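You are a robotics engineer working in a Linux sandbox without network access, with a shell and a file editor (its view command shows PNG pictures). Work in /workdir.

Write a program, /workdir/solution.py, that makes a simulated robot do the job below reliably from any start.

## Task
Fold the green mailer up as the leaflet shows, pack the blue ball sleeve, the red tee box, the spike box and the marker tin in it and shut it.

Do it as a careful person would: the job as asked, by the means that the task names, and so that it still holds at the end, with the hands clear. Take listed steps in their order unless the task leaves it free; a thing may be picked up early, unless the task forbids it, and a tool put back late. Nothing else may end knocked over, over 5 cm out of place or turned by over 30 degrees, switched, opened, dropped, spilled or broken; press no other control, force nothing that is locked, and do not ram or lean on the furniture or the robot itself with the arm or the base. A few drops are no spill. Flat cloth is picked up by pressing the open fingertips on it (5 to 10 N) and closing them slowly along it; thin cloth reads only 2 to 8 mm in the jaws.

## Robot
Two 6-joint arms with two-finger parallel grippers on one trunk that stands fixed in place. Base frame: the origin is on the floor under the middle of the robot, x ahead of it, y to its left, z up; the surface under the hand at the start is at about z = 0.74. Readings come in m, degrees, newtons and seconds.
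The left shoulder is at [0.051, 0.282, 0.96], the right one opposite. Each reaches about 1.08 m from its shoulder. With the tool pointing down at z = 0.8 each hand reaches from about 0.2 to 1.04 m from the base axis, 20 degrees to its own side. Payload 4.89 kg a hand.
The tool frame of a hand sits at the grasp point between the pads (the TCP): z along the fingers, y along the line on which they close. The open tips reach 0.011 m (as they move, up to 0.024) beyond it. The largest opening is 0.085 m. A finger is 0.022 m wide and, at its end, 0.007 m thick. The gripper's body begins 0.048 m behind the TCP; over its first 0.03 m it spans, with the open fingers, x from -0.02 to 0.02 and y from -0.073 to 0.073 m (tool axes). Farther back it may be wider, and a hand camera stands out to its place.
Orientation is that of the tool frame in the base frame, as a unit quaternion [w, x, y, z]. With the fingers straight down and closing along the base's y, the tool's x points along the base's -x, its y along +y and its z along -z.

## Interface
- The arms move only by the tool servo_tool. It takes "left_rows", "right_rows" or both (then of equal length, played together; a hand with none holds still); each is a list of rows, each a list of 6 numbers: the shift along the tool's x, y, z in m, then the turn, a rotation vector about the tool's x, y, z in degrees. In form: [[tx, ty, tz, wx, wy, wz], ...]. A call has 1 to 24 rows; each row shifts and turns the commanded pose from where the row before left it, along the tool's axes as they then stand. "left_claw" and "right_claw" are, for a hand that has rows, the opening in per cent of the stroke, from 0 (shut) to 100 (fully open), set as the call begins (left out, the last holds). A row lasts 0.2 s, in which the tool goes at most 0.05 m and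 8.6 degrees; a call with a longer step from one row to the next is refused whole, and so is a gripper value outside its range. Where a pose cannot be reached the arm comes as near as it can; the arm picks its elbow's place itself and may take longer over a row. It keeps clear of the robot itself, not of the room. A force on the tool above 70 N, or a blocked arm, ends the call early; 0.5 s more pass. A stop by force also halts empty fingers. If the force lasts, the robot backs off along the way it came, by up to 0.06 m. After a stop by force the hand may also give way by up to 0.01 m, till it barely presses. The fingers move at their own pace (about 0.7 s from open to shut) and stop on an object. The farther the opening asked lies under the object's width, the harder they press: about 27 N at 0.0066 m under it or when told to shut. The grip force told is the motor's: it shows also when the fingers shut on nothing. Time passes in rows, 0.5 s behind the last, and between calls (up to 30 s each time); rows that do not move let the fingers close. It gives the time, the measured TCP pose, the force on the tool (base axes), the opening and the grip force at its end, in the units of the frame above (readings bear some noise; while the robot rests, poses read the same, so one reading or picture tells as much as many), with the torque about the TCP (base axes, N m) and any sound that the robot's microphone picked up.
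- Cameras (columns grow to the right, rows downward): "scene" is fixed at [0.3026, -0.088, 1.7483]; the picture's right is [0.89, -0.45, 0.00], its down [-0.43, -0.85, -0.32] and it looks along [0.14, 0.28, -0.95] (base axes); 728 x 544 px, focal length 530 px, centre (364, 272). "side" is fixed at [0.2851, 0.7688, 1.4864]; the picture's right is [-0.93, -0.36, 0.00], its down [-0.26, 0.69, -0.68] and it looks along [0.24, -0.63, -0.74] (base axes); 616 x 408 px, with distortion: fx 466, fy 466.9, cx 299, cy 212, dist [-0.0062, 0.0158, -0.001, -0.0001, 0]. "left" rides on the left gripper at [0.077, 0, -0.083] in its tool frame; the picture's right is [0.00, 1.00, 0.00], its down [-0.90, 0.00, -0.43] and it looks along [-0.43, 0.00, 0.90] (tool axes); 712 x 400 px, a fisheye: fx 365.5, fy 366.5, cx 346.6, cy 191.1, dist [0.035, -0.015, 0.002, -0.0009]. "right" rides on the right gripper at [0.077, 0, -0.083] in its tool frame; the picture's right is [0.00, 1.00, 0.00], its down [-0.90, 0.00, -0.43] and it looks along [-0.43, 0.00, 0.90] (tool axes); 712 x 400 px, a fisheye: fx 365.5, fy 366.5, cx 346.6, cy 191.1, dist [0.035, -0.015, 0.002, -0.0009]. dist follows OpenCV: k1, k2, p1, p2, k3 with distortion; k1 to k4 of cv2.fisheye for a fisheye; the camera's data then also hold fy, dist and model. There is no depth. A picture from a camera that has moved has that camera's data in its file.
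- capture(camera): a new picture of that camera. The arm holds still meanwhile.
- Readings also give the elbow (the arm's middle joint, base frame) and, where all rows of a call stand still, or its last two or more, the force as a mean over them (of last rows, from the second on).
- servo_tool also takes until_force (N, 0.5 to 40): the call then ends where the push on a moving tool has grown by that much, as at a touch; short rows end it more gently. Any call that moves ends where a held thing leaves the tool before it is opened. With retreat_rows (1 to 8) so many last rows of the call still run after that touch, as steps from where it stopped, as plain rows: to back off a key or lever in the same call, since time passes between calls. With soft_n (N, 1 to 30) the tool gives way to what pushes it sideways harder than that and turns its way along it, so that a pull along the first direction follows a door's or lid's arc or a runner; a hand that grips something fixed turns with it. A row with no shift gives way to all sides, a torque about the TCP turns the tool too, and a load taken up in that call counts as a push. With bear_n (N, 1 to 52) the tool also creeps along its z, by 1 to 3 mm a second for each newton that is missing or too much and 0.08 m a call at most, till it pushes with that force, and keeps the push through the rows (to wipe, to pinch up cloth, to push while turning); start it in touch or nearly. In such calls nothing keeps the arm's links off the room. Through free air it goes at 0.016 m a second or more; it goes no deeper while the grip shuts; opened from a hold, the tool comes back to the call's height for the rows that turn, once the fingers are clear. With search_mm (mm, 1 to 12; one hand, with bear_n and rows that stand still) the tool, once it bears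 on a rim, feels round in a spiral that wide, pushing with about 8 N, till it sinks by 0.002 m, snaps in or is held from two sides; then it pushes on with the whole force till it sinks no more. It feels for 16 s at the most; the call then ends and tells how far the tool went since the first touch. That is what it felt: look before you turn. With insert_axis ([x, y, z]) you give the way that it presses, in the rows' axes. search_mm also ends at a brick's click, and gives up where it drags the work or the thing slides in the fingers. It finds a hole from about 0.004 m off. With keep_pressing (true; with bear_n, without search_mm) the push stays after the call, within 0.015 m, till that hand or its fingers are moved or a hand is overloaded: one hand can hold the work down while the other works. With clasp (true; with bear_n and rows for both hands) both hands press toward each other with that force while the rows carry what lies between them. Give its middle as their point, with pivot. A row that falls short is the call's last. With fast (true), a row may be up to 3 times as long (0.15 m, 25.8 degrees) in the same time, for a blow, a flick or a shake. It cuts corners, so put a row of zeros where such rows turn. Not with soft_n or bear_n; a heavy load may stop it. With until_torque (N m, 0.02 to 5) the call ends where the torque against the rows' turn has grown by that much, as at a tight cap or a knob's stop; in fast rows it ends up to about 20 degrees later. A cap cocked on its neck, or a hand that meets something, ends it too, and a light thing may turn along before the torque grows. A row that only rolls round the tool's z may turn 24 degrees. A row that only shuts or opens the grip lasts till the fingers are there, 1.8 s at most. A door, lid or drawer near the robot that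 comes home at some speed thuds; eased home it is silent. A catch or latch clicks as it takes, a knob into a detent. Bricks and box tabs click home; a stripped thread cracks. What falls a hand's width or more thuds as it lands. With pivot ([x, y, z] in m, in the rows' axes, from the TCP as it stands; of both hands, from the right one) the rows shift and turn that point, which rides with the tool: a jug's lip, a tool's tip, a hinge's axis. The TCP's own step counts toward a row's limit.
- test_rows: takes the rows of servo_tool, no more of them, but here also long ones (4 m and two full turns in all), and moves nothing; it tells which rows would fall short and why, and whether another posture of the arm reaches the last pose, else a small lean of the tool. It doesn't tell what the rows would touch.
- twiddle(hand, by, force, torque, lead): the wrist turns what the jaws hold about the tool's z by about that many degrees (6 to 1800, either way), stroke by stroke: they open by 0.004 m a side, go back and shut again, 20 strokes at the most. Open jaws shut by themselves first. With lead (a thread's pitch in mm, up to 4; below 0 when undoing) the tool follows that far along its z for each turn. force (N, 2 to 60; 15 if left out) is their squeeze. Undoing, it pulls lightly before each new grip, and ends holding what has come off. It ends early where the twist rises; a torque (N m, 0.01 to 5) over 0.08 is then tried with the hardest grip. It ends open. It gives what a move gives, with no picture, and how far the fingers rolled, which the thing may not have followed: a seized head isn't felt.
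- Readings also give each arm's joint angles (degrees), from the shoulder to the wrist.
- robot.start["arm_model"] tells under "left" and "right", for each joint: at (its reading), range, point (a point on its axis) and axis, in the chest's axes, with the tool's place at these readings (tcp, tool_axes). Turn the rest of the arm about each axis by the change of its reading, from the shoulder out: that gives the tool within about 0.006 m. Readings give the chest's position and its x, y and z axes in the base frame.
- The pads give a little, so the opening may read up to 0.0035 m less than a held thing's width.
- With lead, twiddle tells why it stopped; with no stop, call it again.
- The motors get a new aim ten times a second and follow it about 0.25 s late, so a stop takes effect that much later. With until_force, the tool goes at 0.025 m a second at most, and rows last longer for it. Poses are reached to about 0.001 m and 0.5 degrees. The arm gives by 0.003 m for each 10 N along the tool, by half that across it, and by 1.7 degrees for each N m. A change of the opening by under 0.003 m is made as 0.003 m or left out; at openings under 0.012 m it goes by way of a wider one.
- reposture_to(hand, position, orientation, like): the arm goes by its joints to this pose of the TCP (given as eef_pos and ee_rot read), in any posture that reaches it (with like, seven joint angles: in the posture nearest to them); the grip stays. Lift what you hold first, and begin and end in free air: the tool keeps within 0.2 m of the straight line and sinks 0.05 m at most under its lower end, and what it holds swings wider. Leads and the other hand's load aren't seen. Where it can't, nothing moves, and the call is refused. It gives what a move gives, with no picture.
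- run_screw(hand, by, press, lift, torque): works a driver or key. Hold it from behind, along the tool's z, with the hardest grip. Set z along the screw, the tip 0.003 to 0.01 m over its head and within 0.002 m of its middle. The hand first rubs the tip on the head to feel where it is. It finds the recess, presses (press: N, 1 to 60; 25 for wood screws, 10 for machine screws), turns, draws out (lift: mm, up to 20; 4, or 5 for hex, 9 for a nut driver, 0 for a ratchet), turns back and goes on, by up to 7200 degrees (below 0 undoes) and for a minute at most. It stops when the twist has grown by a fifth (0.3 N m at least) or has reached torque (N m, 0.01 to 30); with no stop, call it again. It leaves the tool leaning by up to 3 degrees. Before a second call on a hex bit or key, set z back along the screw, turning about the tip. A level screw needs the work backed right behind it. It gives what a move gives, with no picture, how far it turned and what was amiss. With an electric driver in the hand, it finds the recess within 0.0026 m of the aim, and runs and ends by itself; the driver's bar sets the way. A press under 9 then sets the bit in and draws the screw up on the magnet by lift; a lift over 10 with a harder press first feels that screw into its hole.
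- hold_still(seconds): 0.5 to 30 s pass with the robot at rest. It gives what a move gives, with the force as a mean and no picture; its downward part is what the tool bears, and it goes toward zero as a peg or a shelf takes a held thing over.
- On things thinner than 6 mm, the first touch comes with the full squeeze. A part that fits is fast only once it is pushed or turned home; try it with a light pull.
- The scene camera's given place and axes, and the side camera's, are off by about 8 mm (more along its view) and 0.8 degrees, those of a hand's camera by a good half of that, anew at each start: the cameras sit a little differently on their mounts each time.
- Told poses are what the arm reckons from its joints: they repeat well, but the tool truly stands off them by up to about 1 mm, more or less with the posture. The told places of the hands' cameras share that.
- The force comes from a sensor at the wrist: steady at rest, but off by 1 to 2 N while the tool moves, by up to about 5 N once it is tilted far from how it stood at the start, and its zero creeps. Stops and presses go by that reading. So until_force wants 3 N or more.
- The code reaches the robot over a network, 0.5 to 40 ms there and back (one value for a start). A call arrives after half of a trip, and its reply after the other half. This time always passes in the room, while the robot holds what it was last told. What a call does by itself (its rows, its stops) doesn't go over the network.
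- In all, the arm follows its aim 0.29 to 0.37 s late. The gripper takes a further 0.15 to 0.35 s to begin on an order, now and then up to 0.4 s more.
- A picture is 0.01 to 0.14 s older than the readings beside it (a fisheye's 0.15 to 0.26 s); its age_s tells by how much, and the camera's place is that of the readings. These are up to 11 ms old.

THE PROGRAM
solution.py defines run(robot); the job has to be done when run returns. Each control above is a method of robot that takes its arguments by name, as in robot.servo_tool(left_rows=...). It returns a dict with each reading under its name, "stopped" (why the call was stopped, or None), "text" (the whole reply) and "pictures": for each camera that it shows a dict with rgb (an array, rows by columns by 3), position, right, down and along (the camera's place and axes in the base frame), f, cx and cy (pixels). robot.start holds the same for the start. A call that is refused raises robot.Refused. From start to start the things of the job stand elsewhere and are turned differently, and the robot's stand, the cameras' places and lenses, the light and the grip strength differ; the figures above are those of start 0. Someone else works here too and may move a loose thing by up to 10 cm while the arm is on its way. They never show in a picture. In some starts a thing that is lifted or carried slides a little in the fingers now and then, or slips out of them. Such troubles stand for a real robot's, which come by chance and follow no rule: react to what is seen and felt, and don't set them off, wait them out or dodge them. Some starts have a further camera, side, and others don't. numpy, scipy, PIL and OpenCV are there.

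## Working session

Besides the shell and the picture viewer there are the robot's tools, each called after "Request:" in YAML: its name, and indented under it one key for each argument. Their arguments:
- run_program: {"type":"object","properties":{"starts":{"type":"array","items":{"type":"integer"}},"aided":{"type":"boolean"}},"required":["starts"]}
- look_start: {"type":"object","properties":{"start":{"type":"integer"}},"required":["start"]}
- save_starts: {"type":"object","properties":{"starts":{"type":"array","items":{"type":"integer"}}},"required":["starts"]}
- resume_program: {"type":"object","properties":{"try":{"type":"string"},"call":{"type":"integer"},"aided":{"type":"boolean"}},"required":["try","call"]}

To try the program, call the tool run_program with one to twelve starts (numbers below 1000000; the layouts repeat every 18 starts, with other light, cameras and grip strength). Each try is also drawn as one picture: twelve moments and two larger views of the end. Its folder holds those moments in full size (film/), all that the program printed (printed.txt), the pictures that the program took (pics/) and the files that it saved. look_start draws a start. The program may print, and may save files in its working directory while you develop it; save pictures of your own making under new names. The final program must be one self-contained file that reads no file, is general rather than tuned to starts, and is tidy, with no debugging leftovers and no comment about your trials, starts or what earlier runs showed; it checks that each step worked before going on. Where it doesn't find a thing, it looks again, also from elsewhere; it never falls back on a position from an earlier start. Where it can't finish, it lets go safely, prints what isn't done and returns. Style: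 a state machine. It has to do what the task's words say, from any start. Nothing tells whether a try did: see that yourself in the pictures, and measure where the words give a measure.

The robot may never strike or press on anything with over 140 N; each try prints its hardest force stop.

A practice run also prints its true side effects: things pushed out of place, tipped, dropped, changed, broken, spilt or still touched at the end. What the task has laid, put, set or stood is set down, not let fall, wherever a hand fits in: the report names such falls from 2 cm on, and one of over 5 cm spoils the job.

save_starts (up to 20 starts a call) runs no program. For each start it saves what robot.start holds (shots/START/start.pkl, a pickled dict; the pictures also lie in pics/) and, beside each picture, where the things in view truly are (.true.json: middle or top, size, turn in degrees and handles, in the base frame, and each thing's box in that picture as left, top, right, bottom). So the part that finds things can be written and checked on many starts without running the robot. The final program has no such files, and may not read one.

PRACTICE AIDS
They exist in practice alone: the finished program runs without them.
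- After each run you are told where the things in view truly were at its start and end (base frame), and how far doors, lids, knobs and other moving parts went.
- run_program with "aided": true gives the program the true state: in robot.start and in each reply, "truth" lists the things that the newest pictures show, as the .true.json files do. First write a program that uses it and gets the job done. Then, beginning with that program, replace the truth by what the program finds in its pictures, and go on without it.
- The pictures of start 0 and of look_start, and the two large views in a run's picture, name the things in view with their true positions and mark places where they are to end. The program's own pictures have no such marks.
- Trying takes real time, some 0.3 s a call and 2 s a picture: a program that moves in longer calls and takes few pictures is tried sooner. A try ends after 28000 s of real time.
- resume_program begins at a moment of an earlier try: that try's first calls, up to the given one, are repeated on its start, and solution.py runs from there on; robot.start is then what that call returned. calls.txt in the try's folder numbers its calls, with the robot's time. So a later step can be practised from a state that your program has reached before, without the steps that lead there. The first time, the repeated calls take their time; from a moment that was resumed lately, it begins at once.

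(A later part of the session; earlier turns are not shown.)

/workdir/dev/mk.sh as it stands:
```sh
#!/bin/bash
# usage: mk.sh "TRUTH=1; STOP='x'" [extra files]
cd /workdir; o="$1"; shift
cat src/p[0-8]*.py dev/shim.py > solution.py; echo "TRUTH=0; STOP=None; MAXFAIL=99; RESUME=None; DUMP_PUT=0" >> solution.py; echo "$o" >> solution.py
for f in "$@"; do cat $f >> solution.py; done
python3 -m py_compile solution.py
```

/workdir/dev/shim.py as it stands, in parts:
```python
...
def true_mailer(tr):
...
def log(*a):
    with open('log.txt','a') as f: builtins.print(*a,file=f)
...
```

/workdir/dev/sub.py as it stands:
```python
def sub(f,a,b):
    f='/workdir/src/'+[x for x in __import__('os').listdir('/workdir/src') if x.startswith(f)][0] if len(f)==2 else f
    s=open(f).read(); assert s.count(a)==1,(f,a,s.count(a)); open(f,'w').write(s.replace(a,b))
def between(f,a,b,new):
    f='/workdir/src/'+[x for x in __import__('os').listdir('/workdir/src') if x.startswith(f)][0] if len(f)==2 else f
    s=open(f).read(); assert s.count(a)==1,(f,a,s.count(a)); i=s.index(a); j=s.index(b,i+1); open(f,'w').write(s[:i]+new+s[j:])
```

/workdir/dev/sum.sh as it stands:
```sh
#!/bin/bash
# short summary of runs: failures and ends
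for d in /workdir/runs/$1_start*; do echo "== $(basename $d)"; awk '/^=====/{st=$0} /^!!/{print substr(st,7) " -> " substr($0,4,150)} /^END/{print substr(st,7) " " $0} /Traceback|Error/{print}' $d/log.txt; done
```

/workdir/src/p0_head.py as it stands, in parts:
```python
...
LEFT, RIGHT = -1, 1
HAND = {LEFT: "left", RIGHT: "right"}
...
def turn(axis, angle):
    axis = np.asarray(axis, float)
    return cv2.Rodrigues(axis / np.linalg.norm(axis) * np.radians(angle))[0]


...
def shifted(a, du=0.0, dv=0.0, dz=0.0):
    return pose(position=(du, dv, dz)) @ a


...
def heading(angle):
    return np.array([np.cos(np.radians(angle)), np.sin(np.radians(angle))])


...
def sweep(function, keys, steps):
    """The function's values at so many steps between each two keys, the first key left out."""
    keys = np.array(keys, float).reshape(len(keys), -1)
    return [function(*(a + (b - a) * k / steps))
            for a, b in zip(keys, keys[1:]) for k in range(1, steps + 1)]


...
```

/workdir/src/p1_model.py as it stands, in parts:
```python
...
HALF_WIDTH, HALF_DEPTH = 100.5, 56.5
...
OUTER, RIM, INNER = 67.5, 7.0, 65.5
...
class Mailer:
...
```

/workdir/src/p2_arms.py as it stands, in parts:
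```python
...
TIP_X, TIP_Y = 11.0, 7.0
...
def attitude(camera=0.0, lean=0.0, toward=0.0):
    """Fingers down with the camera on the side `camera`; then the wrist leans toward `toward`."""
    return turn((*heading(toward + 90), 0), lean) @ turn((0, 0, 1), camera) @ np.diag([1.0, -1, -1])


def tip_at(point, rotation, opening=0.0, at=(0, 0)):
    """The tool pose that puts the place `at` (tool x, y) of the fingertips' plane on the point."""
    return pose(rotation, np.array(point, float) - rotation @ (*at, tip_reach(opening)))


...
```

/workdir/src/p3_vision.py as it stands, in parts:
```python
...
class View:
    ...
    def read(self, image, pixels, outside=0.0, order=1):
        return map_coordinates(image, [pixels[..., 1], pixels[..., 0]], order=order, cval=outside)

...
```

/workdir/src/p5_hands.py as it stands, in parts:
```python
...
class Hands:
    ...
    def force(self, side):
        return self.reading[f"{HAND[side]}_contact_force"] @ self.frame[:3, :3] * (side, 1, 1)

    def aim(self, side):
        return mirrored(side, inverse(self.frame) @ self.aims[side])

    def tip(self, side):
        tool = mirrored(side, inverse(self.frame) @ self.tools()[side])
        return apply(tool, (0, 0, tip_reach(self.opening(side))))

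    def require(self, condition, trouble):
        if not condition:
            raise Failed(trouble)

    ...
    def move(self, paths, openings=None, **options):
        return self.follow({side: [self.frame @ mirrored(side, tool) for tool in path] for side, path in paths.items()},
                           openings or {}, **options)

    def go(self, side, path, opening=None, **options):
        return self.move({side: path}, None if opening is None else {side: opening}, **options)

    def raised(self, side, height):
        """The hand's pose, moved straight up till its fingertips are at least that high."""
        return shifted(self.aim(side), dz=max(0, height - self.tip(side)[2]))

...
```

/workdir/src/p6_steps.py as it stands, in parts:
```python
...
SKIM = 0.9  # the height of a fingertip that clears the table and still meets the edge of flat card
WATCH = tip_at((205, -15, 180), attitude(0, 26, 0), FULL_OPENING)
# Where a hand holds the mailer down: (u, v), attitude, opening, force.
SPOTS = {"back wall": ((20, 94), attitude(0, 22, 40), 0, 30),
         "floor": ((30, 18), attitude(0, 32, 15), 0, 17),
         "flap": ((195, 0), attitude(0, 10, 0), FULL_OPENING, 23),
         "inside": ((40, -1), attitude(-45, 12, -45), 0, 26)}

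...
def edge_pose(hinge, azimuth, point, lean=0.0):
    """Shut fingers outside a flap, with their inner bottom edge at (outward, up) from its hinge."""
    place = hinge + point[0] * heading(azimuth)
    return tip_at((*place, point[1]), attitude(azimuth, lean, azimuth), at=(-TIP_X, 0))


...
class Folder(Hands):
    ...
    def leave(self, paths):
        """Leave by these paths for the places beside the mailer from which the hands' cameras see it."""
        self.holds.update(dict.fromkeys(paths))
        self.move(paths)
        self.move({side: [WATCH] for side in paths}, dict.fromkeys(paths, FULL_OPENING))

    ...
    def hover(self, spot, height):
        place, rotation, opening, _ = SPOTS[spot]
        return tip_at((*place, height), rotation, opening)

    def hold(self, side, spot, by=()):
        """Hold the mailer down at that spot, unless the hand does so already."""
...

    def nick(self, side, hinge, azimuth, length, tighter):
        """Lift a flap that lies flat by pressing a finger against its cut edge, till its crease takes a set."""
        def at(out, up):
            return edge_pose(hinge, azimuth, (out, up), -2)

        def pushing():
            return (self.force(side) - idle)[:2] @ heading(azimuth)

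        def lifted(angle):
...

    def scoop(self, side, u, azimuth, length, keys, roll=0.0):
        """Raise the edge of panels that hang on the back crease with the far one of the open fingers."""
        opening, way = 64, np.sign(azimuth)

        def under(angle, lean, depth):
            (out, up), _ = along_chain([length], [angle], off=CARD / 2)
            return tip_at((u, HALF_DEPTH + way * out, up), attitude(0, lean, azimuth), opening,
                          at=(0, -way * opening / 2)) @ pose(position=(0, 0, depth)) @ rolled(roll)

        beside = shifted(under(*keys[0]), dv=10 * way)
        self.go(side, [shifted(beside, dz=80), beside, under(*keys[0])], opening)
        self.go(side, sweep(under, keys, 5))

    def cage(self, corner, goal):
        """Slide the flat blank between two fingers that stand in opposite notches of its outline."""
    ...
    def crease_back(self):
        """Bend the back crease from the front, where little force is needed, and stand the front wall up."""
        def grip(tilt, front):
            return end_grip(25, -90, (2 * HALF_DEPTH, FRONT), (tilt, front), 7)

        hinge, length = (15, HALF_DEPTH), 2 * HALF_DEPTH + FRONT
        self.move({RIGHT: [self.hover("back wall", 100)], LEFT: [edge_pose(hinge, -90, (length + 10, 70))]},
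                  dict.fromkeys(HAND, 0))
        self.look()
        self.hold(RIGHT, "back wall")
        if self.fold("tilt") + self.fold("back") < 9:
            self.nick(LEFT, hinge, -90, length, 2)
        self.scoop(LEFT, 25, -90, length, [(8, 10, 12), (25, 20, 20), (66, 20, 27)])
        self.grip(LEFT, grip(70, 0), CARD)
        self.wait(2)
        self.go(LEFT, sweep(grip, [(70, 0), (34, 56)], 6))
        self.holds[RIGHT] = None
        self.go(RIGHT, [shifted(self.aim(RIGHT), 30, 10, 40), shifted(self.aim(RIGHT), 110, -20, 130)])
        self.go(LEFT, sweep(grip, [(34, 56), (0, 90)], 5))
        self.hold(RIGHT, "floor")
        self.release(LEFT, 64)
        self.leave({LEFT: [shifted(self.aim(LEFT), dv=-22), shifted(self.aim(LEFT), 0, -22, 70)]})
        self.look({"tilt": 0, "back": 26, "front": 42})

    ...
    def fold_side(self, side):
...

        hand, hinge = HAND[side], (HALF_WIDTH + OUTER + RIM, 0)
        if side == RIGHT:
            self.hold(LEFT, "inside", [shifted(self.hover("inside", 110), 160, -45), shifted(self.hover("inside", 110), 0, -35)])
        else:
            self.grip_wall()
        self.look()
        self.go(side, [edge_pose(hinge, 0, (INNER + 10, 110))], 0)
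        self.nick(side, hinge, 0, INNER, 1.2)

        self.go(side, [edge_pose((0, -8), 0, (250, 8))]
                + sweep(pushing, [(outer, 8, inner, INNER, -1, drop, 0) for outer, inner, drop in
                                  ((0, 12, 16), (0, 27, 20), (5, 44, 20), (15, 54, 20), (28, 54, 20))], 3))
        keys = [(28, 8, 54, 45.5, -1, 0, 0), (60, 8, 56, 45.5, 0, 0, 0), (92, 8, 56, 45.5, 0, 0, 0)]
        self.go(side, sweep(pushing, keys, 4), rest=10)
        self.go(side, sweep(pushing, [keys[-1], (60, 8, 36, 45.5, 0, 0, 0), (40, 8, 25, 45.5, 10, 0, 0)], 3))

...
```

Request:
run_program:
  starts: [4,6,9,13]
  aided: true

```text
start 4: the program ran to its end; ended at 190 s after 154 calls; force stops 0; side effects: none; picture: runs/057_start4/film.png
truly, at the start (base frame, m): green mailer middle [0.429, 0.252, 0.741], turned -90.0 degrees; blue ball sleeve middle [0.549, -0.045, 0.772], turned -19.0 degrees; green mailer inside top [0.433, 0.252, 0.743], turned -90.0 degrees; red tee box middle [0.524, -0.119, 0.76], turned -19.0 degrees; spike box middle [0.457, -0.178, 0.762], turned -19.0 degrees; marker tin middle [0.543, -0.207, 0.759], turned -19.0 degrees; prize goods board middle [0.524, -0.119, 0.744], turned -19.0 degrees; green mailer back wall middle [0.519, 0.252, 0.741], turned to -0.0 degrees (shut 90.0, open 0.0); green mailer right back ear middle [0.518, 0.13, 0.741], turned to 0.0 degrees (shut 90.0, open 0.0); green mailer lid middle [0.608, 0.253, 0.741], turned to -0.0 degrees (shut 90.0, open 0.0); green mailer right lid wing middle [0.608, 0.138, 0.741], turned to 0.0 degrees (shut 90.0, open 0.0); green mailer right outer wall middle [0.43, 0.118, 0.741], turned to -0.0 degrees (shut 90.0, open 0.0); green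 mailer right wall top middle [0.43, 0.081, 0.741], turned to 0.0 degrees (shut 90.0, open 0.0); green mailer left back ear middle [0.517, 0.375, 0.741], turned to 0.0 degrees (shut 90.0, open 0.0); green mailer tuck flap middle [0.692, 0.253, 0.741], turned to -0.0 degrees (shut 90.0, open 0.0); green mailer right inner wall middle [0.43, 0.044, 0.741], turned to 0.0 degrees (shut 90.0, open 0.0)
truly, at the end (base frame, m): green mailer middle [0.466, 0.223, 0.742], turned -110.0 degrees; blue ball sleeve middle [0.549, -0.045, 0.772], turned -19.0 degrees; green mailer inside top [0.47, 0.222, 0.743], turned -110.0 degrees; red tee box middle [0.524, -0.119, 0.76], turned -19.0 degrees; spike box middle [0.457, -0.178, 0.762], turned -19.0 degrees; marker tin middle [0.543, -0.207, 0.759], turned -19.0 degrees; green mailer right inner wall middle [0.396, 0.028, 0.742], turned to -0.0 degrees (shut 90.0, open 0.0); green mailer left inner wall middle [0.537, 0.418, 0.742], turned to -0.0 degrees (shut 90.0, open 0.0); green mailer right wall top middle [0.408, 0.062, 0.742], turned to -0.0 degrees (shut 90.0, open 0.0); green mailer left wall top middle [0.524, 0.384, 0.742], turned to -0.0 degrees (shut 90.0, open 0.0); green mailer right outer wall middle [0.421, 0.096, 0.742], turned to 0.0 degrees (shut 90.0, open 0.0); green mailer left outer wall middle [0.512, 0.349, 0.742], turned to 0.0 degrees (shut 90.0, open 0.0); green mailer left front ear middle [0.425, 0.368, 0.742], turned to -0.1 degrees (shut 90.0, open 0.0); green mailer right front ear middle [0.341, 0.138, 0.742], turned to -0.1 degrees (shut 90.0, open 0.0); green mailer right back ear middle [0.508, 0.078, 0.742], turned to 0.2 degrees (shut 90.0, open 0.0); green mailer left back ear middle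 [0.591, 0.308, 0.742], turned to 0.1 degrees (shut 90.0, open 0.0)
truly, parts that move: green mailer back wall turns from 90 (shut) to 0 (open) degrees: -0 at the start, -0 to 0.5 on the way, 0.3 at the end; green mailer right back ear turns from 90 (shut) to 0 (open) degrees: 0 at the start, 0 to 0.2 on the way, 0.2 at the end; green mailer lid turns from 90 (shut) to 0 (open) degrees: -0 at the start, -0 to 0.1 on the way, 0 at the end; green mailer right lid wing turns from 90 (shut) to 0 (open) degrees: 0 at the start, 0 to 0.3 on the way, 0.3 at the end; green mailer right outer wall turns from 90 (shut) to 0 (open) degrees: -0 at the start, -0 to 0.4 on the way, 0 at the end; green mailer right wall top turns from 90 (shut) to 0 (open) degrees: 0 at the start, 0 to 0 on the way, -0 at the end; green mailer left back ear turns from 90 (shut) to 0 (open) degrees: 0 at the start, 0 to 0.1 on the way, 0.1 at the end; green mailer tuck flap turns from 90 (shut) to 0 (open) degrees: -0 at the start, -0 to -0 on the way, -0 at the end
crease the back: the edge slips off the finger
crease the back: the edge slips off the finger
crease the back: the edge slips off the finger

start 6: the program ran to its end; ended at 720 s after 425 calls; force stops 0; side effects: none; picture: runs/057_start6/film.png
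truly, at the start (base frame, m): green mailer middle [0.471, 0.28, 0.741], turned -88.0 degrees; blue ball sleeve middle [0.587, -0.055, 0.772], turned -59.0 degrees; green mailer inside top [0.475, 0.281, 0.743], turned -88.0 degrees; red tee box middle [0.52, -0.095, 0.76], turned -59.0 degrees; spike box middle [0.431, -0.096, 0.762], turned -59.0 degrees; marker tin middle [0.478, -0.174, 0.759], turned -59.0 degrees; green mailer left lid wing middle [0.645, 0.402, 0.741], turned to 0.0 degrees (shut 90.0, open 0.0); green mailer left back ear middle [0.555, 0.406, 0.741], turned to 0.0 degrees (shut 90.0, open 0.0); green mailer lid middle [0.649, 0.288, 0.741], turned to -0.0 degrees (shut 90.0, open 0.0); green mailer tuck flap middle [0.734, 0.291, 0.741], turned to -0.0 degrees (shut 90.0, open 0.0); green mailer back wall middle [0.561, 0.284, 0.741], turned to -0.0 degrees (shut 90.0, open 0.0); green mailer left outer wall middle [0.466, 0.415, 0.741], turned to -0.0 degrees (shut 90.0, open 0.0); green mailer left wall top middle [0.464, 0.452, 0.741], turned to 0.0 degrees (shut 90.0, open 0.0); green mailer left inner wall middle [0.463, 0.488, 0.741], turned to 0.0 degrees (shut 90.0, open 0.0); prize goods board middle [0.52, -0.095, 0.744], turned -59.0 degrees; green mailer right lid wing middle [0.654, 0.173, 0.741], turned to 0.0 degrees (shut 90.0, open 0.0)
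truly, at the end (base frame, m): green mailer middle [0.477, 0.314, 0.741], turned -104.0 degrees; blue ball sleeve middle [0.507, 0.308, 0.766], turned 76.0 degrees; green mailer inside top [0.481, 0.313, 0.743], turned -104.0 degrees; red tee box middle [0.466, 0.356, 0.78], turned 75.0 degrees; spike box middle [0.464, 0.364, 0.756], turned -103.0 degrees; marker tin middle [0.447, 0.295, 0.753], turned -59.0 degrees; green mailer right wall top middle [0.453, 0.219, 0.809], turned to 81.6 degrees (shut 90.0, open 0.0); green mailer left wall top middle [0.501, 0.409, 0.809], turned to 80.3 degrees (shut 90.0, open 0.0); green mailer right outer wall middle [0.452, 0.216, 0.775], turned to 89.6 degrees (shut 90.0, open 0.0); green mailer left outer wall middle [0.501, 0.412, 0.775], turned to 89.7 degrees (shut 90.0, open 0.0); green mailer right front ear middle [0.422, 0.227, 0.774], turned to 89.5 degrees (shut 90.0, open 0.0); green mailer right inner wall middle [0.454, 0.223, 0.777], turned to 97.7 degrees (shut 90.0, open 0.0); green mailer right lid wing middle [0.457, 0.228, 0.781], turned to 93.9 degrees (shut 90.0, open 0.0); green mailer left lid wing middle [0.5, 0.4, 0.781], turned to 91.7 degrees (shut 90.0, open 0.0); green mailer left inner wall middle [0.5, 0.405, 0.777], turned to 99.0 degrees (shut 90.0, open 0.0); green mailer left front ear middle [0.47, 0.416, 0.774], turned to 89.5 degrees (shut 90.0, open 0.0)
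truly, parts that move: green mailer left lid wing turns from 90 (shut) to 0 (open) degrees: 0 at the start, 0 to 156 on the way, 91.7 at the end; green mailer left back ear turns from 90 (shut) to 0 (open) degrees: 0 at the start, -13.6 to 152 on the way, 89.5 at the end; green mailer lid turns from 90 (shut) to 0 (open) degrees: -0 at the start, -47.1 to 91.3 on the way, 91.3 at the end; green mailer tuck flap turns from 90 (shut) to 0 (open) degrees: -0 at the start, -39.1 to 118.7 on the way, 88.3 at the end; green mailer back wall turns from 90 (shut) to 0 (open) degrees: -0 at the start, -0 to 148.8 on the way, 91.1 at the end; green mailer left outer wall turns from 90 (shut) to 0 (open) degrees: -0 at the start, -0.5 to 90 on the way, 89.7 at the end; green mailer left wall top turns from 90 (shut) to 0 (open) degrees: 0 at the start, -0.5 to 87.5 on the way, 80.3 at the end; green mailer left inner wall turns from 90 (shut) to 0 (open) degrees: 0 at the start, -0.1 to 109.7 on the way, 99 at the end
The mailer is folded, packed and shut.

start 9: the program ran to its end; ended at 216 s after 167 calls; force stops 0; side effects: none; picture: runs/057_start9/film.png
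truly, at the start (base frame, m): green mailer middle [0.772, 0.101, 0.741], turned -166.0 degrees; blue ball sleeve middle [0.442, -0.01, 0.772], turned 36.0 degrees; green mailer inside top [0.773, 0.097, 0.743], turned -166.0 degrees; red tee box middle [0.488, -0.073, 0.76], turned 36.0 degrees; spike box middle [0.498, -0.161, 0.762], turned 36.0 degrees; marker tin middle [0.571, -0.107, 0.759], turned 36.0 degrees; green mailer right front ear middle [0.631, 0.156, 0.741], turned to -0.0 degrees (shut 90.0, open 0.0); green mailer right inner wall middle [0.571, 0.049, 0.741], turned to 0.0 degrees (shut 90.0, open 0.0); green mailer right wall top middle [0.606, 0.058, 0.741], turned to 0.0 degrees (shut 90.0, open 0.0); green mailer right outer wall middle [0.641, 0.067, 0.741], turned to -0.0 degrees (shut 90.0, open 0.0); green mailer front wall middle [0.749, 0.188, 0.741], turned to 0.0 degrees (shut 90.0, open 0.0); green mailer right back ear middle [0.675, -0.016, 0.741], turned to 0.0 degrees (shut 90.0, open 0.0); prize goods board middle [0.488, -0.073, 0.744], turned 36.0 degrees; green mailer back wall middle [0.794, 0.013, 0.741], turned to -0.0 degrees (shut 90.0, open 0.0); green mailer right lid wing middle [0.706, -0.101, 0.741], turned to 0.0 degrees (shut 90.0, open 0.0); green mailer left front ear middle [0.868, 0.217, 0.741], turned to -0.0 degrees (shut 90.0, open 0.0)
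truly, at the end (base frame, m): green mailer middle [0.733, 0.177, 0.742], turned -135.0 degrees; blue ball sleeve middle [0.442, -0.01, 0.772], turned 36.0 degrees; green mailer inside top [0.736, 0.174, 0.743], turned -135.0 degrees; red tee box middle [0.488, -0.073, 0.76], turned 36.0 degrees; spike box middle [0.498, -0.161, 0.762], turned 36.0 degrees; marker tin middle [0.571, -0.107, 0.759], turned 36.0 degrees; green mailer right inner wall middle [0.587, 0.03, 0.742], turned to -0.0 degrees (shut 90.0, open 0.0); green mailer left inner wall middle [0.879, 0.324, 0.742], turned to -0.0 degrees (shut 90.0, open 0.0); green mailer right wall top middle [0.612, 0.055, 0.742], turned to 0.3 degrees (shut 90.0, open 0.0); green mailer left wall top middle [0.854, 0.299, 0.742], turned to 0.1 degrees (shut 90.0, open 0.0); green mailer right outer wall middle [0.638, 0.082, 0.742], turned to 0.1 degrees (shut 90.0, open 0.0); green mailer left outer wall middle [0.828, 0.272, 0.742], turned to 0.0 degrees (shut 90.0, open 0.0); green mailer left front ear middle [0.756, 0.326, 0.742], turned to 0.0 degrees (shut 90.0, open 0.0); green mailer right front ear middle [0.584, 0.152, 0.742], turned to -0.0 degrees (shut 90.0, open 0.0); green mailer right back ear middle [0.709, 0.028, 0.742], turned to 0.2 degrees (shut 90.0, open 0.0); prize goods board middle [0.488, -0.073, 0.744], turned 36.0 degrees
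truly, parts that move: green mailer right front ear turns from 90 (shut) to 0 (open) degrees: -0 at the start, -0 to -0 on the way, -0 at the end; green mailer right inner wall turns from 90 (shut) to 0 (open) degrees: 0 at the start, 0 to 0 on the way, -0 at the end; green mailer right wall top turns from 90 (shut) to 0 (open) degrees: 0 at the start, 0 to 0.4 on the way, 0.3 at the end; green mailer right outer wall turns from 90 (shut) to 0 (open) degrees: -0 at the start, -0 to 0.5 on the way, 0.1 at the end; green mailer front wall turns from 90 (shut) to 0 (open) degrees: 0 at the start, -0.2 to 1.2 on the way, 1.1 at the end; green mailer right back ear turns from 90 (shut) to 0 (open) degrees: 0 at the start, 0 to 0.2 on the way, 0.2 at the end; green mailer back wall turns from 90 (shut) to 0 (open) degrees: -0 at the start, -0 to 0.3 on the way, -0 at the end; green mailer right lid wing turns from 90 (shut) to 0 (open) degrees: 0 at the start, 0 to 0.3 on the way, 0.3 at the end
crease the back: the edge slips off the finger
crease the back: the edge slips off the finger
crease the back: the edge slips off the finger

start 13: the program ran to its end; ended at 480 s after 304 calls; force stops 1, the hardest at 70 N; side effects: none; picture: runs/057_start13/film.png
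truly, at the start (base frame, m): green mailer middle [0.419, 0.223, 0.741], turned -110.0 degrees; blue ball sleeve middle [0.458, -0.159, 0.772], turned -93.0 degrees; green mailer inside top [0.423, 0.222, 0.743], turned -110.0 degrees; red tee box middle [0.38, -0.155, 0.76], turned -93.0 degrees; spike box middle [0.306, -0.106, 0.762], turned -93.0 degrees; marker tin middle [0.3, -0.197, 0.759], turned -93.0 degrees; green mailer lid middle [0.587, 0.163, 0.741], turned to -0.0 degrees (shut 90.0, open 0.0); green mailer back wall middle [0.504, 0.193, 0.741], turned to -0.0 degrees (shut 90.0, open 0.0); green mailer left lid wing middle [0.625, 0.271, 0.741], turned to 0.0 degrees (shut 90.0, open 0.0); green mailer left back ear middle [0.544, 0.309, 0.741], turned to 0.0 degrees (shut 90.0, open 0.0); green mailer tuck flap middle [0.667, 0.135, 0.741], turned to -0.0 degrees (shut 90.0, open 0.0); prize goods board middle [0.38, -0.155, 0.744], turned -93.0 degrees; green mailer right lid wing middle [0.549, 0.056, 0.741], turned to 0.0 degrees (shut 90.0, open 0.0); green mailer left outer wall middle [0.464, 0.35, 0.741], turned to -0.0 degrees (shut 90.0, open 0.0); green mailer right back ear middle [0.462, 0.078, 0.741], turned to 0.0 degrees (shut 90.0, open 0.0); mailer leaflet middle [0.846, 0.133, 0.873], turned -87.0 degrees
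truly, at the end (base frame, m): green mailer middle [0.455, 0.217, 0.741], turned -127.0 degrees; blue ball sleeve middle [0.458, -0.159, 0.772], turned -93.0 degrees; green mailer inside top [0.458, 0.214, 0.743], turned -127.0 degrees; red tee box middle [0.38, -0.155, 0.76], turned -93.0 degrees; spike box middle [0.306, -0.106, 0.762], turned -93.0 degrees; marker tin middle [0.3, -0.197, 0.759], turned -93.0 degrees; green mailer left lid wing middle [0.572, 0.272, 0.863], turned to 0.1 degrees (shut 90.0, open 0.0); green mailer right lid wing middle [0.435, 0.089, 0.863], turned to -0.3 degrees (shut 90.0, open 0.0); green mailer right inner wall middle [0.385, 0.124, 0.819], turned to 44.1 degrees (shut 90.0, open 0.0); green mailer right wall top middle [0.368, 0.102, 0.796], turned to 50.3 degrees (shut 90.0, open 0.0); green mailer right outer wall middle [0.381, 0.119, 0.767], turned to 49.6 degrees (shut 90.0, open 0.0); green mailer left inner wall middle [0.579, 0.383, 0.742], turned to 0.4 degrees (shut 90.0, open 0.0); green mailer left front ear middle [0.487, 0.314, 0.774], turned to 91.6 degrees (shut 90.0, open 0.0); green mailer left wall top middle [0.558, 0.354, 0.742], turned to -0.2 degrees (shut 90.0, open 0.0); green mailer right front ear middle [0.37, 0.158, 0.774], turned to 89.3 degrees (shut 90.0, open 0.0); green mailer left back ear middle [0.54, 0.275, 0.775], turned to 88.7 degrees (shut 90.0, open 0.0)
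truly, parts that move: green mailer lid turns from 90 (shut) to 0 (open) degrees: -0 at the start, -25 to 10.8 on the way, 1.4 at the end; green mailer back wall turns from 90 (shut) to 0 (open) degrees: -0 at the start, -0 to 148.6 on the way, 87.4 at the end; green mailer left lid wing turns from 90 (shut) to 0 (open) degrees: 0 at the start, 0 to 0.2 on the way, 0.1 at the end; green mailer left back ear turns from 90 (shut) to 0 (open) degrees: 0 at the start, -13.3 to 151.4 on the way, 88.7 at the end; green mailer tuck flap turns from 90 (shut) to 0 (open) degrees: -0 at the start, -38.2 to 3 on the way, 2.4 at the end; green mailer right lid wing turns from 90 (shut) to 0 (open) degrees: 0 at the start, -0.3 to 0.5 on the way, -0.3 at the end; green mailer left outer wall turns from 90 (shut) to 0 (open) degrees: -0 at the start, -0.3 to 2.6 on the way, 0.2 at the end; green mailer right back ear turns from 90 (shut) to 0 (open) degrees: 0 at the start, -29.2 to 154.4 on the way, 89.3 at the end
crease the back: the edge slips off the finger
crease the back: the edge slips off the finger
latch the right wall: stopped in row 2 (left hand): the force on the tool passed its limit at 70 N (the readings are from after the stop); the commanded pose is now the measured one
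```

```bash
cd /workdir; dev/sum.sh 057
```

```text
== 057_start13
crease the back #27 t29 -> crease the back: the edge slips off the finger
crease the back #69 t83 -> crease the back: the edge slips off the finger
latch the right wall #256 t403 -> latch the right wall: stopped in row 2 (left hand): the force on the tool passed its limit at 70 N (the readings are from after the stop); the command
place the tray #304 t480 END t480
== 057_start4
crease the back #27 t28 -> crease the back: the edge slips off the finger
crease the back #69 t81 -> crease the back: the edge slips off the finger
crease the back #112 t136 -> crease the back: the edge slips off the finger
place the blank #154 t190 END t190
== 057_start6
seat the lid #416 t706 -> The mailer is folded, packed and shut.
seat the lid #416 t706 END t720
== 057_start9
crease the back #27 t32 -> crease the back: the edge slips off the finger
crease the back #78 t98 -> crease the back: the edge slips off the finger
crease the back #129 t164 -> crease the back: the edge slips off the finger
place the blank #167 t216 END t216
```

```bash
cd /workdir; for s in 4 9 13 6; do sed -n '/crease the back/,$p' runs/057_start$s/log.txt | grep " nick \| press " | sed -n '3,14p' | cut -c1-110; echo; done; sed -n '/===== latch the right/,/RECOVER/p' runs/057_start13/log.txt | cut -c1-200 | tail -22
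```

```text
#36 t41 press R(20.1 94.4 5.7) F(5.5 -4.7 23.3) w0.0 | -0 -0 2 y1 t0
#37 t42 press R(20.1 94.4 5.7) F(7.0 -6.0 29.6) w0.0 | -0 -0 2 y1 t0
#38 t43 nick L(14.5 -144.1 5.3) F(-0.9 0.8 0.6) w0.0 | -0 -0 2 y1 t0 (r32)
#39 t44 nick L(14.3 -133.6 1.9) F(0.1 -5.2 0.6) w0.0 | -1 1 2 y-0 t0 (r31)
#40 t45 nick L(14.5 -133.0 1.5) F(0.9 -9.0 2.5) w0.0 | -2 2 2 y-0 t0 (r29)
#41 t46 nick L(14.7 -132.1 1.5) F(0.6 -11.2 2.3) w0.0 | -1 3 2 y-0 t0 (r28)
#42 t49 nick L(14.2 -103.5 86.9) F(-0.1 0.3 0.3) w0.0 | -2 4 2 y-0 t0 (r28)
#43 t50 nick L(14.5 -115.8 96.7) F(-0.4 0.2 0.7) w0.0 | -2 4 2 y-0 t0 (r28)
#44 t51 nick L(14.1 -143.8 5.4) F(0.9 -0.3 0.2) w0.0 | -2 4 2 y-0 t0 (r28)
#45 t53 nick L(14.5 -131.8 2.0) F(-0.6 0.2 0.8) w0.0 | -2 4 2 y-0 t0 (r28)
#46 t54 nick L(14.1 -130.9 1.1) F(-1.9 -6.4 4.6) w0.0 | -2 4 2 y-0 t0 (r27)
#47 t54 nick L(14.1 -130.8 1.1) F(0.6 -13.1 3.6) w0.0 | -2 4 2 y-0 t0 (r28)

#36 t44 press R(19.4 93.9 5.7) F(5.9 -3.2 21.6) w0.0 | 0 -2 2 y-0 t0
#37 t45 press R(19.4 94.1 5.6) F(7.4 -4.0 27.3) w0.0 | 0 -2 2 y-0 t0
#38 t46 press R(19.4 94.1 5.6) F(8.5 -4.3 30.9) w0.0 | 0 -2 2 y-0 t0
#39 t48 nick L(15.2 -142.6 5.3) F(0.0 -0.6 0.9) w0.0 | 0 -2 2 y-0 t0 (r33)
#40 t50 nick L(16.0 -134.5 1.3) F(1.4 -12.7 1.8) w0.0 | -0 0 2 y-0 t0 (r29)
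#41 t52 nick L(15.1 -105.5 87.1) F(-0.2 -1.3 0.2) w0.0 | -1 1 2 y-0 t0 (r30)
#42 t53 nick L(15.1 -117.4 96.8) F(0.2 -0.6 0.0) w0.0 | -1 1 2 y-0 t0 (r29)
#43 t55 nick L(14.9 -143.0 5.6) F(-0.8 -0.8 0.7) w0.0 | -1 1 2 y-0 t0 (r30)
#44 t57 nick L(14.4 -133.3 1.4) F(0.3 -8.4 1.1) w0.0 | -1 1 2 y-0 t0 (r29)
#45 t58 nick L(14.5 -133.3 1.7) F(1.1 -12.0 0.7) w0.0 | -1 1 2 y-0 t0 (r29)
#46 t61 nick L(14.8 -104.3 87.0) F(-0.0 -1.2 0.2) w0.0 | -1 2 2 y-0 t0 (r29)
#47 t62 nick L(15.6 -116.1 96.8) F(0.2 -0.3 0.8) w0.0 | -1 2 2 y-0 t0 (r29)

#36 t42 press R(19.5 94.0 6.0) F(5.5 -1.6 26.3) w0.0 | 1 1 2 y-0 t0
#37 t43 press R(19.6 93.9 5.9) F(6.4 -2.4 30.8) w0.0 | 1 1 2 y-0 t0
#38 t44 nick L(13.9 -142.9 5.8) F(0.2 -0.2 0.0) w0.0 | 1 1 2 y-0 t0 (r31)
#39 t46 nick L(13.4 -132.8 2.1) F(0.9 -7.5 0.4) w0.0 | 1 2 2 y-0 t0 (r31)
#40 t46 nick L(13.5 -132.2 1.8) F(1.6 -10.1 0.2) w0.0 | 0 2 2 y-0 t0 (r30)
#41 t47 nick L(13.5 -132.0 1.5) F(2.1 -11.3 1.3) w0.0 | 0 2 2 y-0 t0 (r30)
#42 t50 nick L(13.7 -103.2 87.5) F(0.3 0.0 -0.2) w0.0 | -1 4 2 y-1 t0 (r30)
#43 t51 nick L(14.0 -114.7 97.2) F(0.1 0.2 -0.3) w0.0 | -1 4 2 y-1 t0 (r30)
#44 t52 nick L(14.1 -142.2 5.6) F(0.3 0.7 0.7) w0.0 | -1 4 2 y-1 t0 (r30)
#45 t54 nick L(13.4 -130.5 2.7) F(0.2 -1.9 0.6) w0.0 | -1 4 2 y-1 t0 (r30)
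#46 t55 nick L(13.4 -130.4 2.2) F(0.3 -9.0 1.7) w0.0 | -1 4 2 y-1 t0 (r30)
#47 t56 nick L(13.3 -130.4 2.0) F(1.1 -12.1 0.4) w0.0 | -1 4 2 y-1 t0 (r30)

#24 t27 press R(19.5 94.5 6.8) F(5.7 -6.6 21.7) w0.0 | 2 -1 2 y-0 t0
#25 t28 press R(19.5 94.6 6.7) F(6.4 -7.5 25.7) w0.0 | 2 -1 2 y-0 t0
#26 t30 press R(19.5 94.6 6.7) F(7.3 -8.2 28.0) w0.0 | 2 -1 2 y-0 t0
#27 t31 nick L(14.7 -143.2 5.3) F(-0.5 -0.0 0.7) w0.0 | 2 -1 2 y-0 t0 (r29)
#28 t32 nick L(15.3 -134.0 1.0) F(1.8 -7.8 0.2) w0.0 | 1 1 2 y-0 t0 (r27)
#29 t33 nick L(15.2 -133.1 1.1) F(1.9 -9.9 0.4) w0.0 | 1 2 2 y-0 t0 (r27)
#30 t34 nick L(15.5 -132.6 1.1) F(2.2 -11.3 0.3) w0.0 | 1 2 2 y-0 t0 (r25)
#31 t37 nick L(15.0 -103.4 86.3) F(-0.1 -0.4 0.2) w0.0 | 1 4 2 y-0 t0 (r26)
#32 t38 nick L(15.3 -114.6 96.0) F(0.3 0.2 0.0) w0.0 | 1 4 2 y-0 t0 (r26)
#33 t39 nick L(14.9 -142.7 4.4) F(0.1 0.0 0.6) w0.0 | 1 4 2 y-0 t0 (r25)
#34 t41 nick L(14.9 -131.2 1.3) F(-0.4 -2.7 0.4) w0.0 | 1 4 2 y-0 t0 (r25)
#35 t42 nick L(14.9 -131.1 1.2) F(1.3 -8.4 1.4) w0.0 | 1 4 2 y-0 t0 (r25)

#268 t419 nick R(249.2 1.6 1.5) F(8.0 -0.4 1.0) w0.0 | -1 1 1 y-0 t0 (l26)
#269 t420 nick R(247.9 1.8 1.3) F(10.2 -0.9 2.3) w0.0 | -3 1 1 y-0 t0 (l25)
#270 t421 nick R(246.9 1.5 1.3) F(10.9 -1.0 2.4) w0.0 | -3 2 1 y-0 t0 (l24)
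#271 t424 nick R(239.1 1.7 31.4) F(14.3 1.4 4.7) w0.0 Rri=12 Rin=14 | -5 2 1 y-0 t0 (l24)
#272 t426 nick R(264.8 1.7 61.4) F(-0.3 -0.5 -0.2) w0.0 Rri=-0 Rin=19 | -5 2 1 y-0 t0 (l25)
#273 t430 fold_side R(176.7 -6.9 83.4) F(1.8 -0.5 -0.2) w0.0 Rou=20 Rri=13 Rin=58 | -5 2 1 y-0 t0 (l24)
#274 t434 fold_side R(66.9 -6.6 96.7) F(0.6 0.1 1.7) w0.0 Rou=81 Rin=65 | -5 2 1 y-0 t0 (l25)
#275 t436 fold_side R(191.7 -6.2 91.2) F(-0.8 -0.3 0.0) w0.0 Rou=40 Rri=1 Rin=34 | -5 2 1 y-0 t0 (l25)
#276 t440 fold_side R(91.0 -6.4 74.7) F(-0.3 0.4 10.5) w0.0 Rou=90 Rri=41 Rin=68 | -5 2 1 y-0 t0 (l24)
#277 t441 fold_side R(91.1 -6.3 71.7) F(-0.2 0.5 10.5) w0.0 Rri=71 Rin=47 | -5 2 1 y-0 t0 (l24)
#278 t442 fold_side R(91.1 -6.3 69.2) F(-0.2 0.2 11.4) w0.0 Rou=88 Rri=90 Rin=37 | -5 2 1 y-0 t0 (l25)
#280 t446 fold_side R(178.7 -6.0 78.4) F(-0.6 -0.2 0.1) w0.0 Rfrea=89 Rou=49 Rri=49 | -5 2 1 y-0 t0 (l25)
#281 t450 fold_side R(147.5 1.6 75.5) F(-0.1 1.2 3.5) w64.0 Rbaea=89 | -5 2 1 y-0 t0 (l24)
#282 t453 fold_side R(78.8 1.5 51.9) F(1.5 1.6 3.3) w64.3 Rou=79 Rri=58 Rin=42 | -5 2 1 y-0 t0 (l25)
#283 t454 fold_side R(79.8 1.2 43.3) F(-0.1 0.6 2.8) w54.4 Rri=70 Rin=48 | -5 2 1 y-0 t0 (l25)
#284 t455 fold_side R(80.4 2.0 38.3) F(-1.2 0.5 2.3) w43.2 Rou=85 Rri=72 Rin=58 | -5 2 1 y-0 t0 (l25)
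#285 t457 fold_side R(83.0 1.7 30.8) F(-2.1 0.8 1.5) w38.9 Rri=75 Rin=70 | -5 2 1 y-0 t0 (l25)
#286 t458 fold_side R(85.6 1.8 24.9) F(-1.1 -1.0 1.1) w31.9 Rou=88 Rri=85 | -5 2 1 y-0 t0 (l25)
#287 t460 fold_side R(89.1 1.9 21.8) F(-2.2 0.5 1.7) w25.2 Rri=89 Rin=76 | -5 2 1 y-0 t0 (l25)
#288 t461 fold_side R(90.0 1.6 22.1) F(1.1 -0.0 2.4) w20.4 Rri=84 Rin=83 | -2 3 1 y-0 t0 (l4) stopped in row 2 (left hand): the force on the tool passed its limit at 70 N (the readings are from after 
!! latch the right wall: stopped in row 2 (left hand): the force on the tool passed its limit at 70 N (the readings are from after the stop); the commanded pose is now the measured one
===== RECOVER latch the right wall
```

```bash
cd /workdir; python3 - <<'EOF'
exec(open('/workdir/dev/sub.py').read())
between('p6','    def nick(self','    def scoop(','''    def nick(self, side, hinge, azimuth, length):
        """Lift a flap that lies flat by its cut edge, till its crease takes a set.

        One fingertip presses against the edge and raises it a little. The other finger then takes
        over lower down, so that the edge cannot slip off its tip.
        """
        opening, spacing = 30, 18.5

        def at(out, up, yaw=-5, roll=2):
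            rotation = turn((0, 0, 1), yaw) @ turn((*heading(azimuth), 0), roll) @ attitude(azimuth, -2, azimuth)
            place = hinge + (out + spacing * abs(heading(yaw)[1])) * heading(azimuth)
            return tip_at((*place, up + spacing * heading(roll)[1]), rotation, opening, at=(-TIP_X, 0))

        def pushing():
            return (self.force(side) - idle)[:2] @ heading(azimuth)

        def lifted(angle, yaw, roll):
            radius = length - 3 - min(angle / little, 1)
            return at(*((reach + 3 - length, SKIM) + radius * heading(angle)), yaw, roll)

        little = np.degrees(11 / length)
        for _ in range(3):
            self.go(side, [at(length + 10, 30), at(length + 10, 4)], opening)
            idle, reach = self.force(side), length - 1.5
            self.go(side, [at(length + 7, SKIM), at(reach, SKIM)], step=3)
            for _ in range(5):
                if pushing() > 7:
                    break
                reach -= min(3, (9.5 - pushing()) / 3)
                self.go(side, [at(reach, SKIM)])
            self.require(pushing() > 5, "the finger found no edge")
            self.go(side, sweep(lifted, [(0, -5, 2), (little, -5, 2), (little, -5, -12), (little, 0, -12), (little, 4, -12)], 3)
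                    + sweep(lifted, [(little, 4, -12), (30, 4, -12)], 8))
            if pushing() > 2:
                break
            self.go(side, [shifted(self.aim(side), *(12 * heading(azimuth)), 10)])
        self.require(pushing() > 2, "the edge slips off the finger")
        out, up = (length + 15) * heading(53)
        self.go(side, sweep(lifted, [(30, 4, -12), (58, 4, -12)], 9) + [at(out, up, 4, -12), at(length + 14, up)])

''')
sub('p6','attitude(0, 22, 40), 0, 30)','attitude(0, 22, 40), 0, 22)')
sub('p6','attitude(-45, 12, -45), 0, 26)','attitude(-45, 12, -45), 0, 20)')
sub('p6','self.nick(side, hinge, 0, INNER, 1.2)','self.nick(side, hinge, 0, INNER)')
sub('p6','self.nick(LEFT, hinge, -90, length, 2)','self.nick(LEFT, hinge, -90, length)')
EOF
cat > dev/x3.py <<'EOF'
def HOOK(job):
    s=job
    def sync(*a):
        t=true_mailer(s.robot.truth); s.mailer=Mailer(t.x,t.y,t.yaw); s.frame=s.mailer.frame
    sync(); s.look=sync
    s.move({RIGHT:[WATCH],LEFT:[WATCH]},dict.fromkeys(HAND,0))
    if s.mailer.x<440 and s.mailer.y>150: s.cage(-1,Mailer(453,225,-117))
    s.hold(LEFT,'inside'); sync()
    try: s.nick(RIGHT,(175,0),0,INNER)
    except Failed as e: log('FAILED',e)
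    s.leave({h:[s.raised(h,120)] for h in HAND}); sync()
    s.hold(RIGHT,'inside'); sync()
    try: s.nick(LEFT,(175,0),0,INNER)
    except Failed as e: log('FAILED',e)
    s.leave({h:[s.raised(h,120)] for h in HAND}); sync()
    s.move({RIGHT:[s.hover("back wall",100)],LEFT:[edge_pose((25,HALF_DEPTH),-90,(188,90))]})
    s.hold(RIGHT,'back wall')
    try: s.nick(LEFT,(15,HALF_DEPTH),-90,178)
    except Failed as e: log('FAILED',e)
    raise Quit
EOF
dev/mk.sh "TRUTH=1" dev/x3.py
```

```text
(no output)
```

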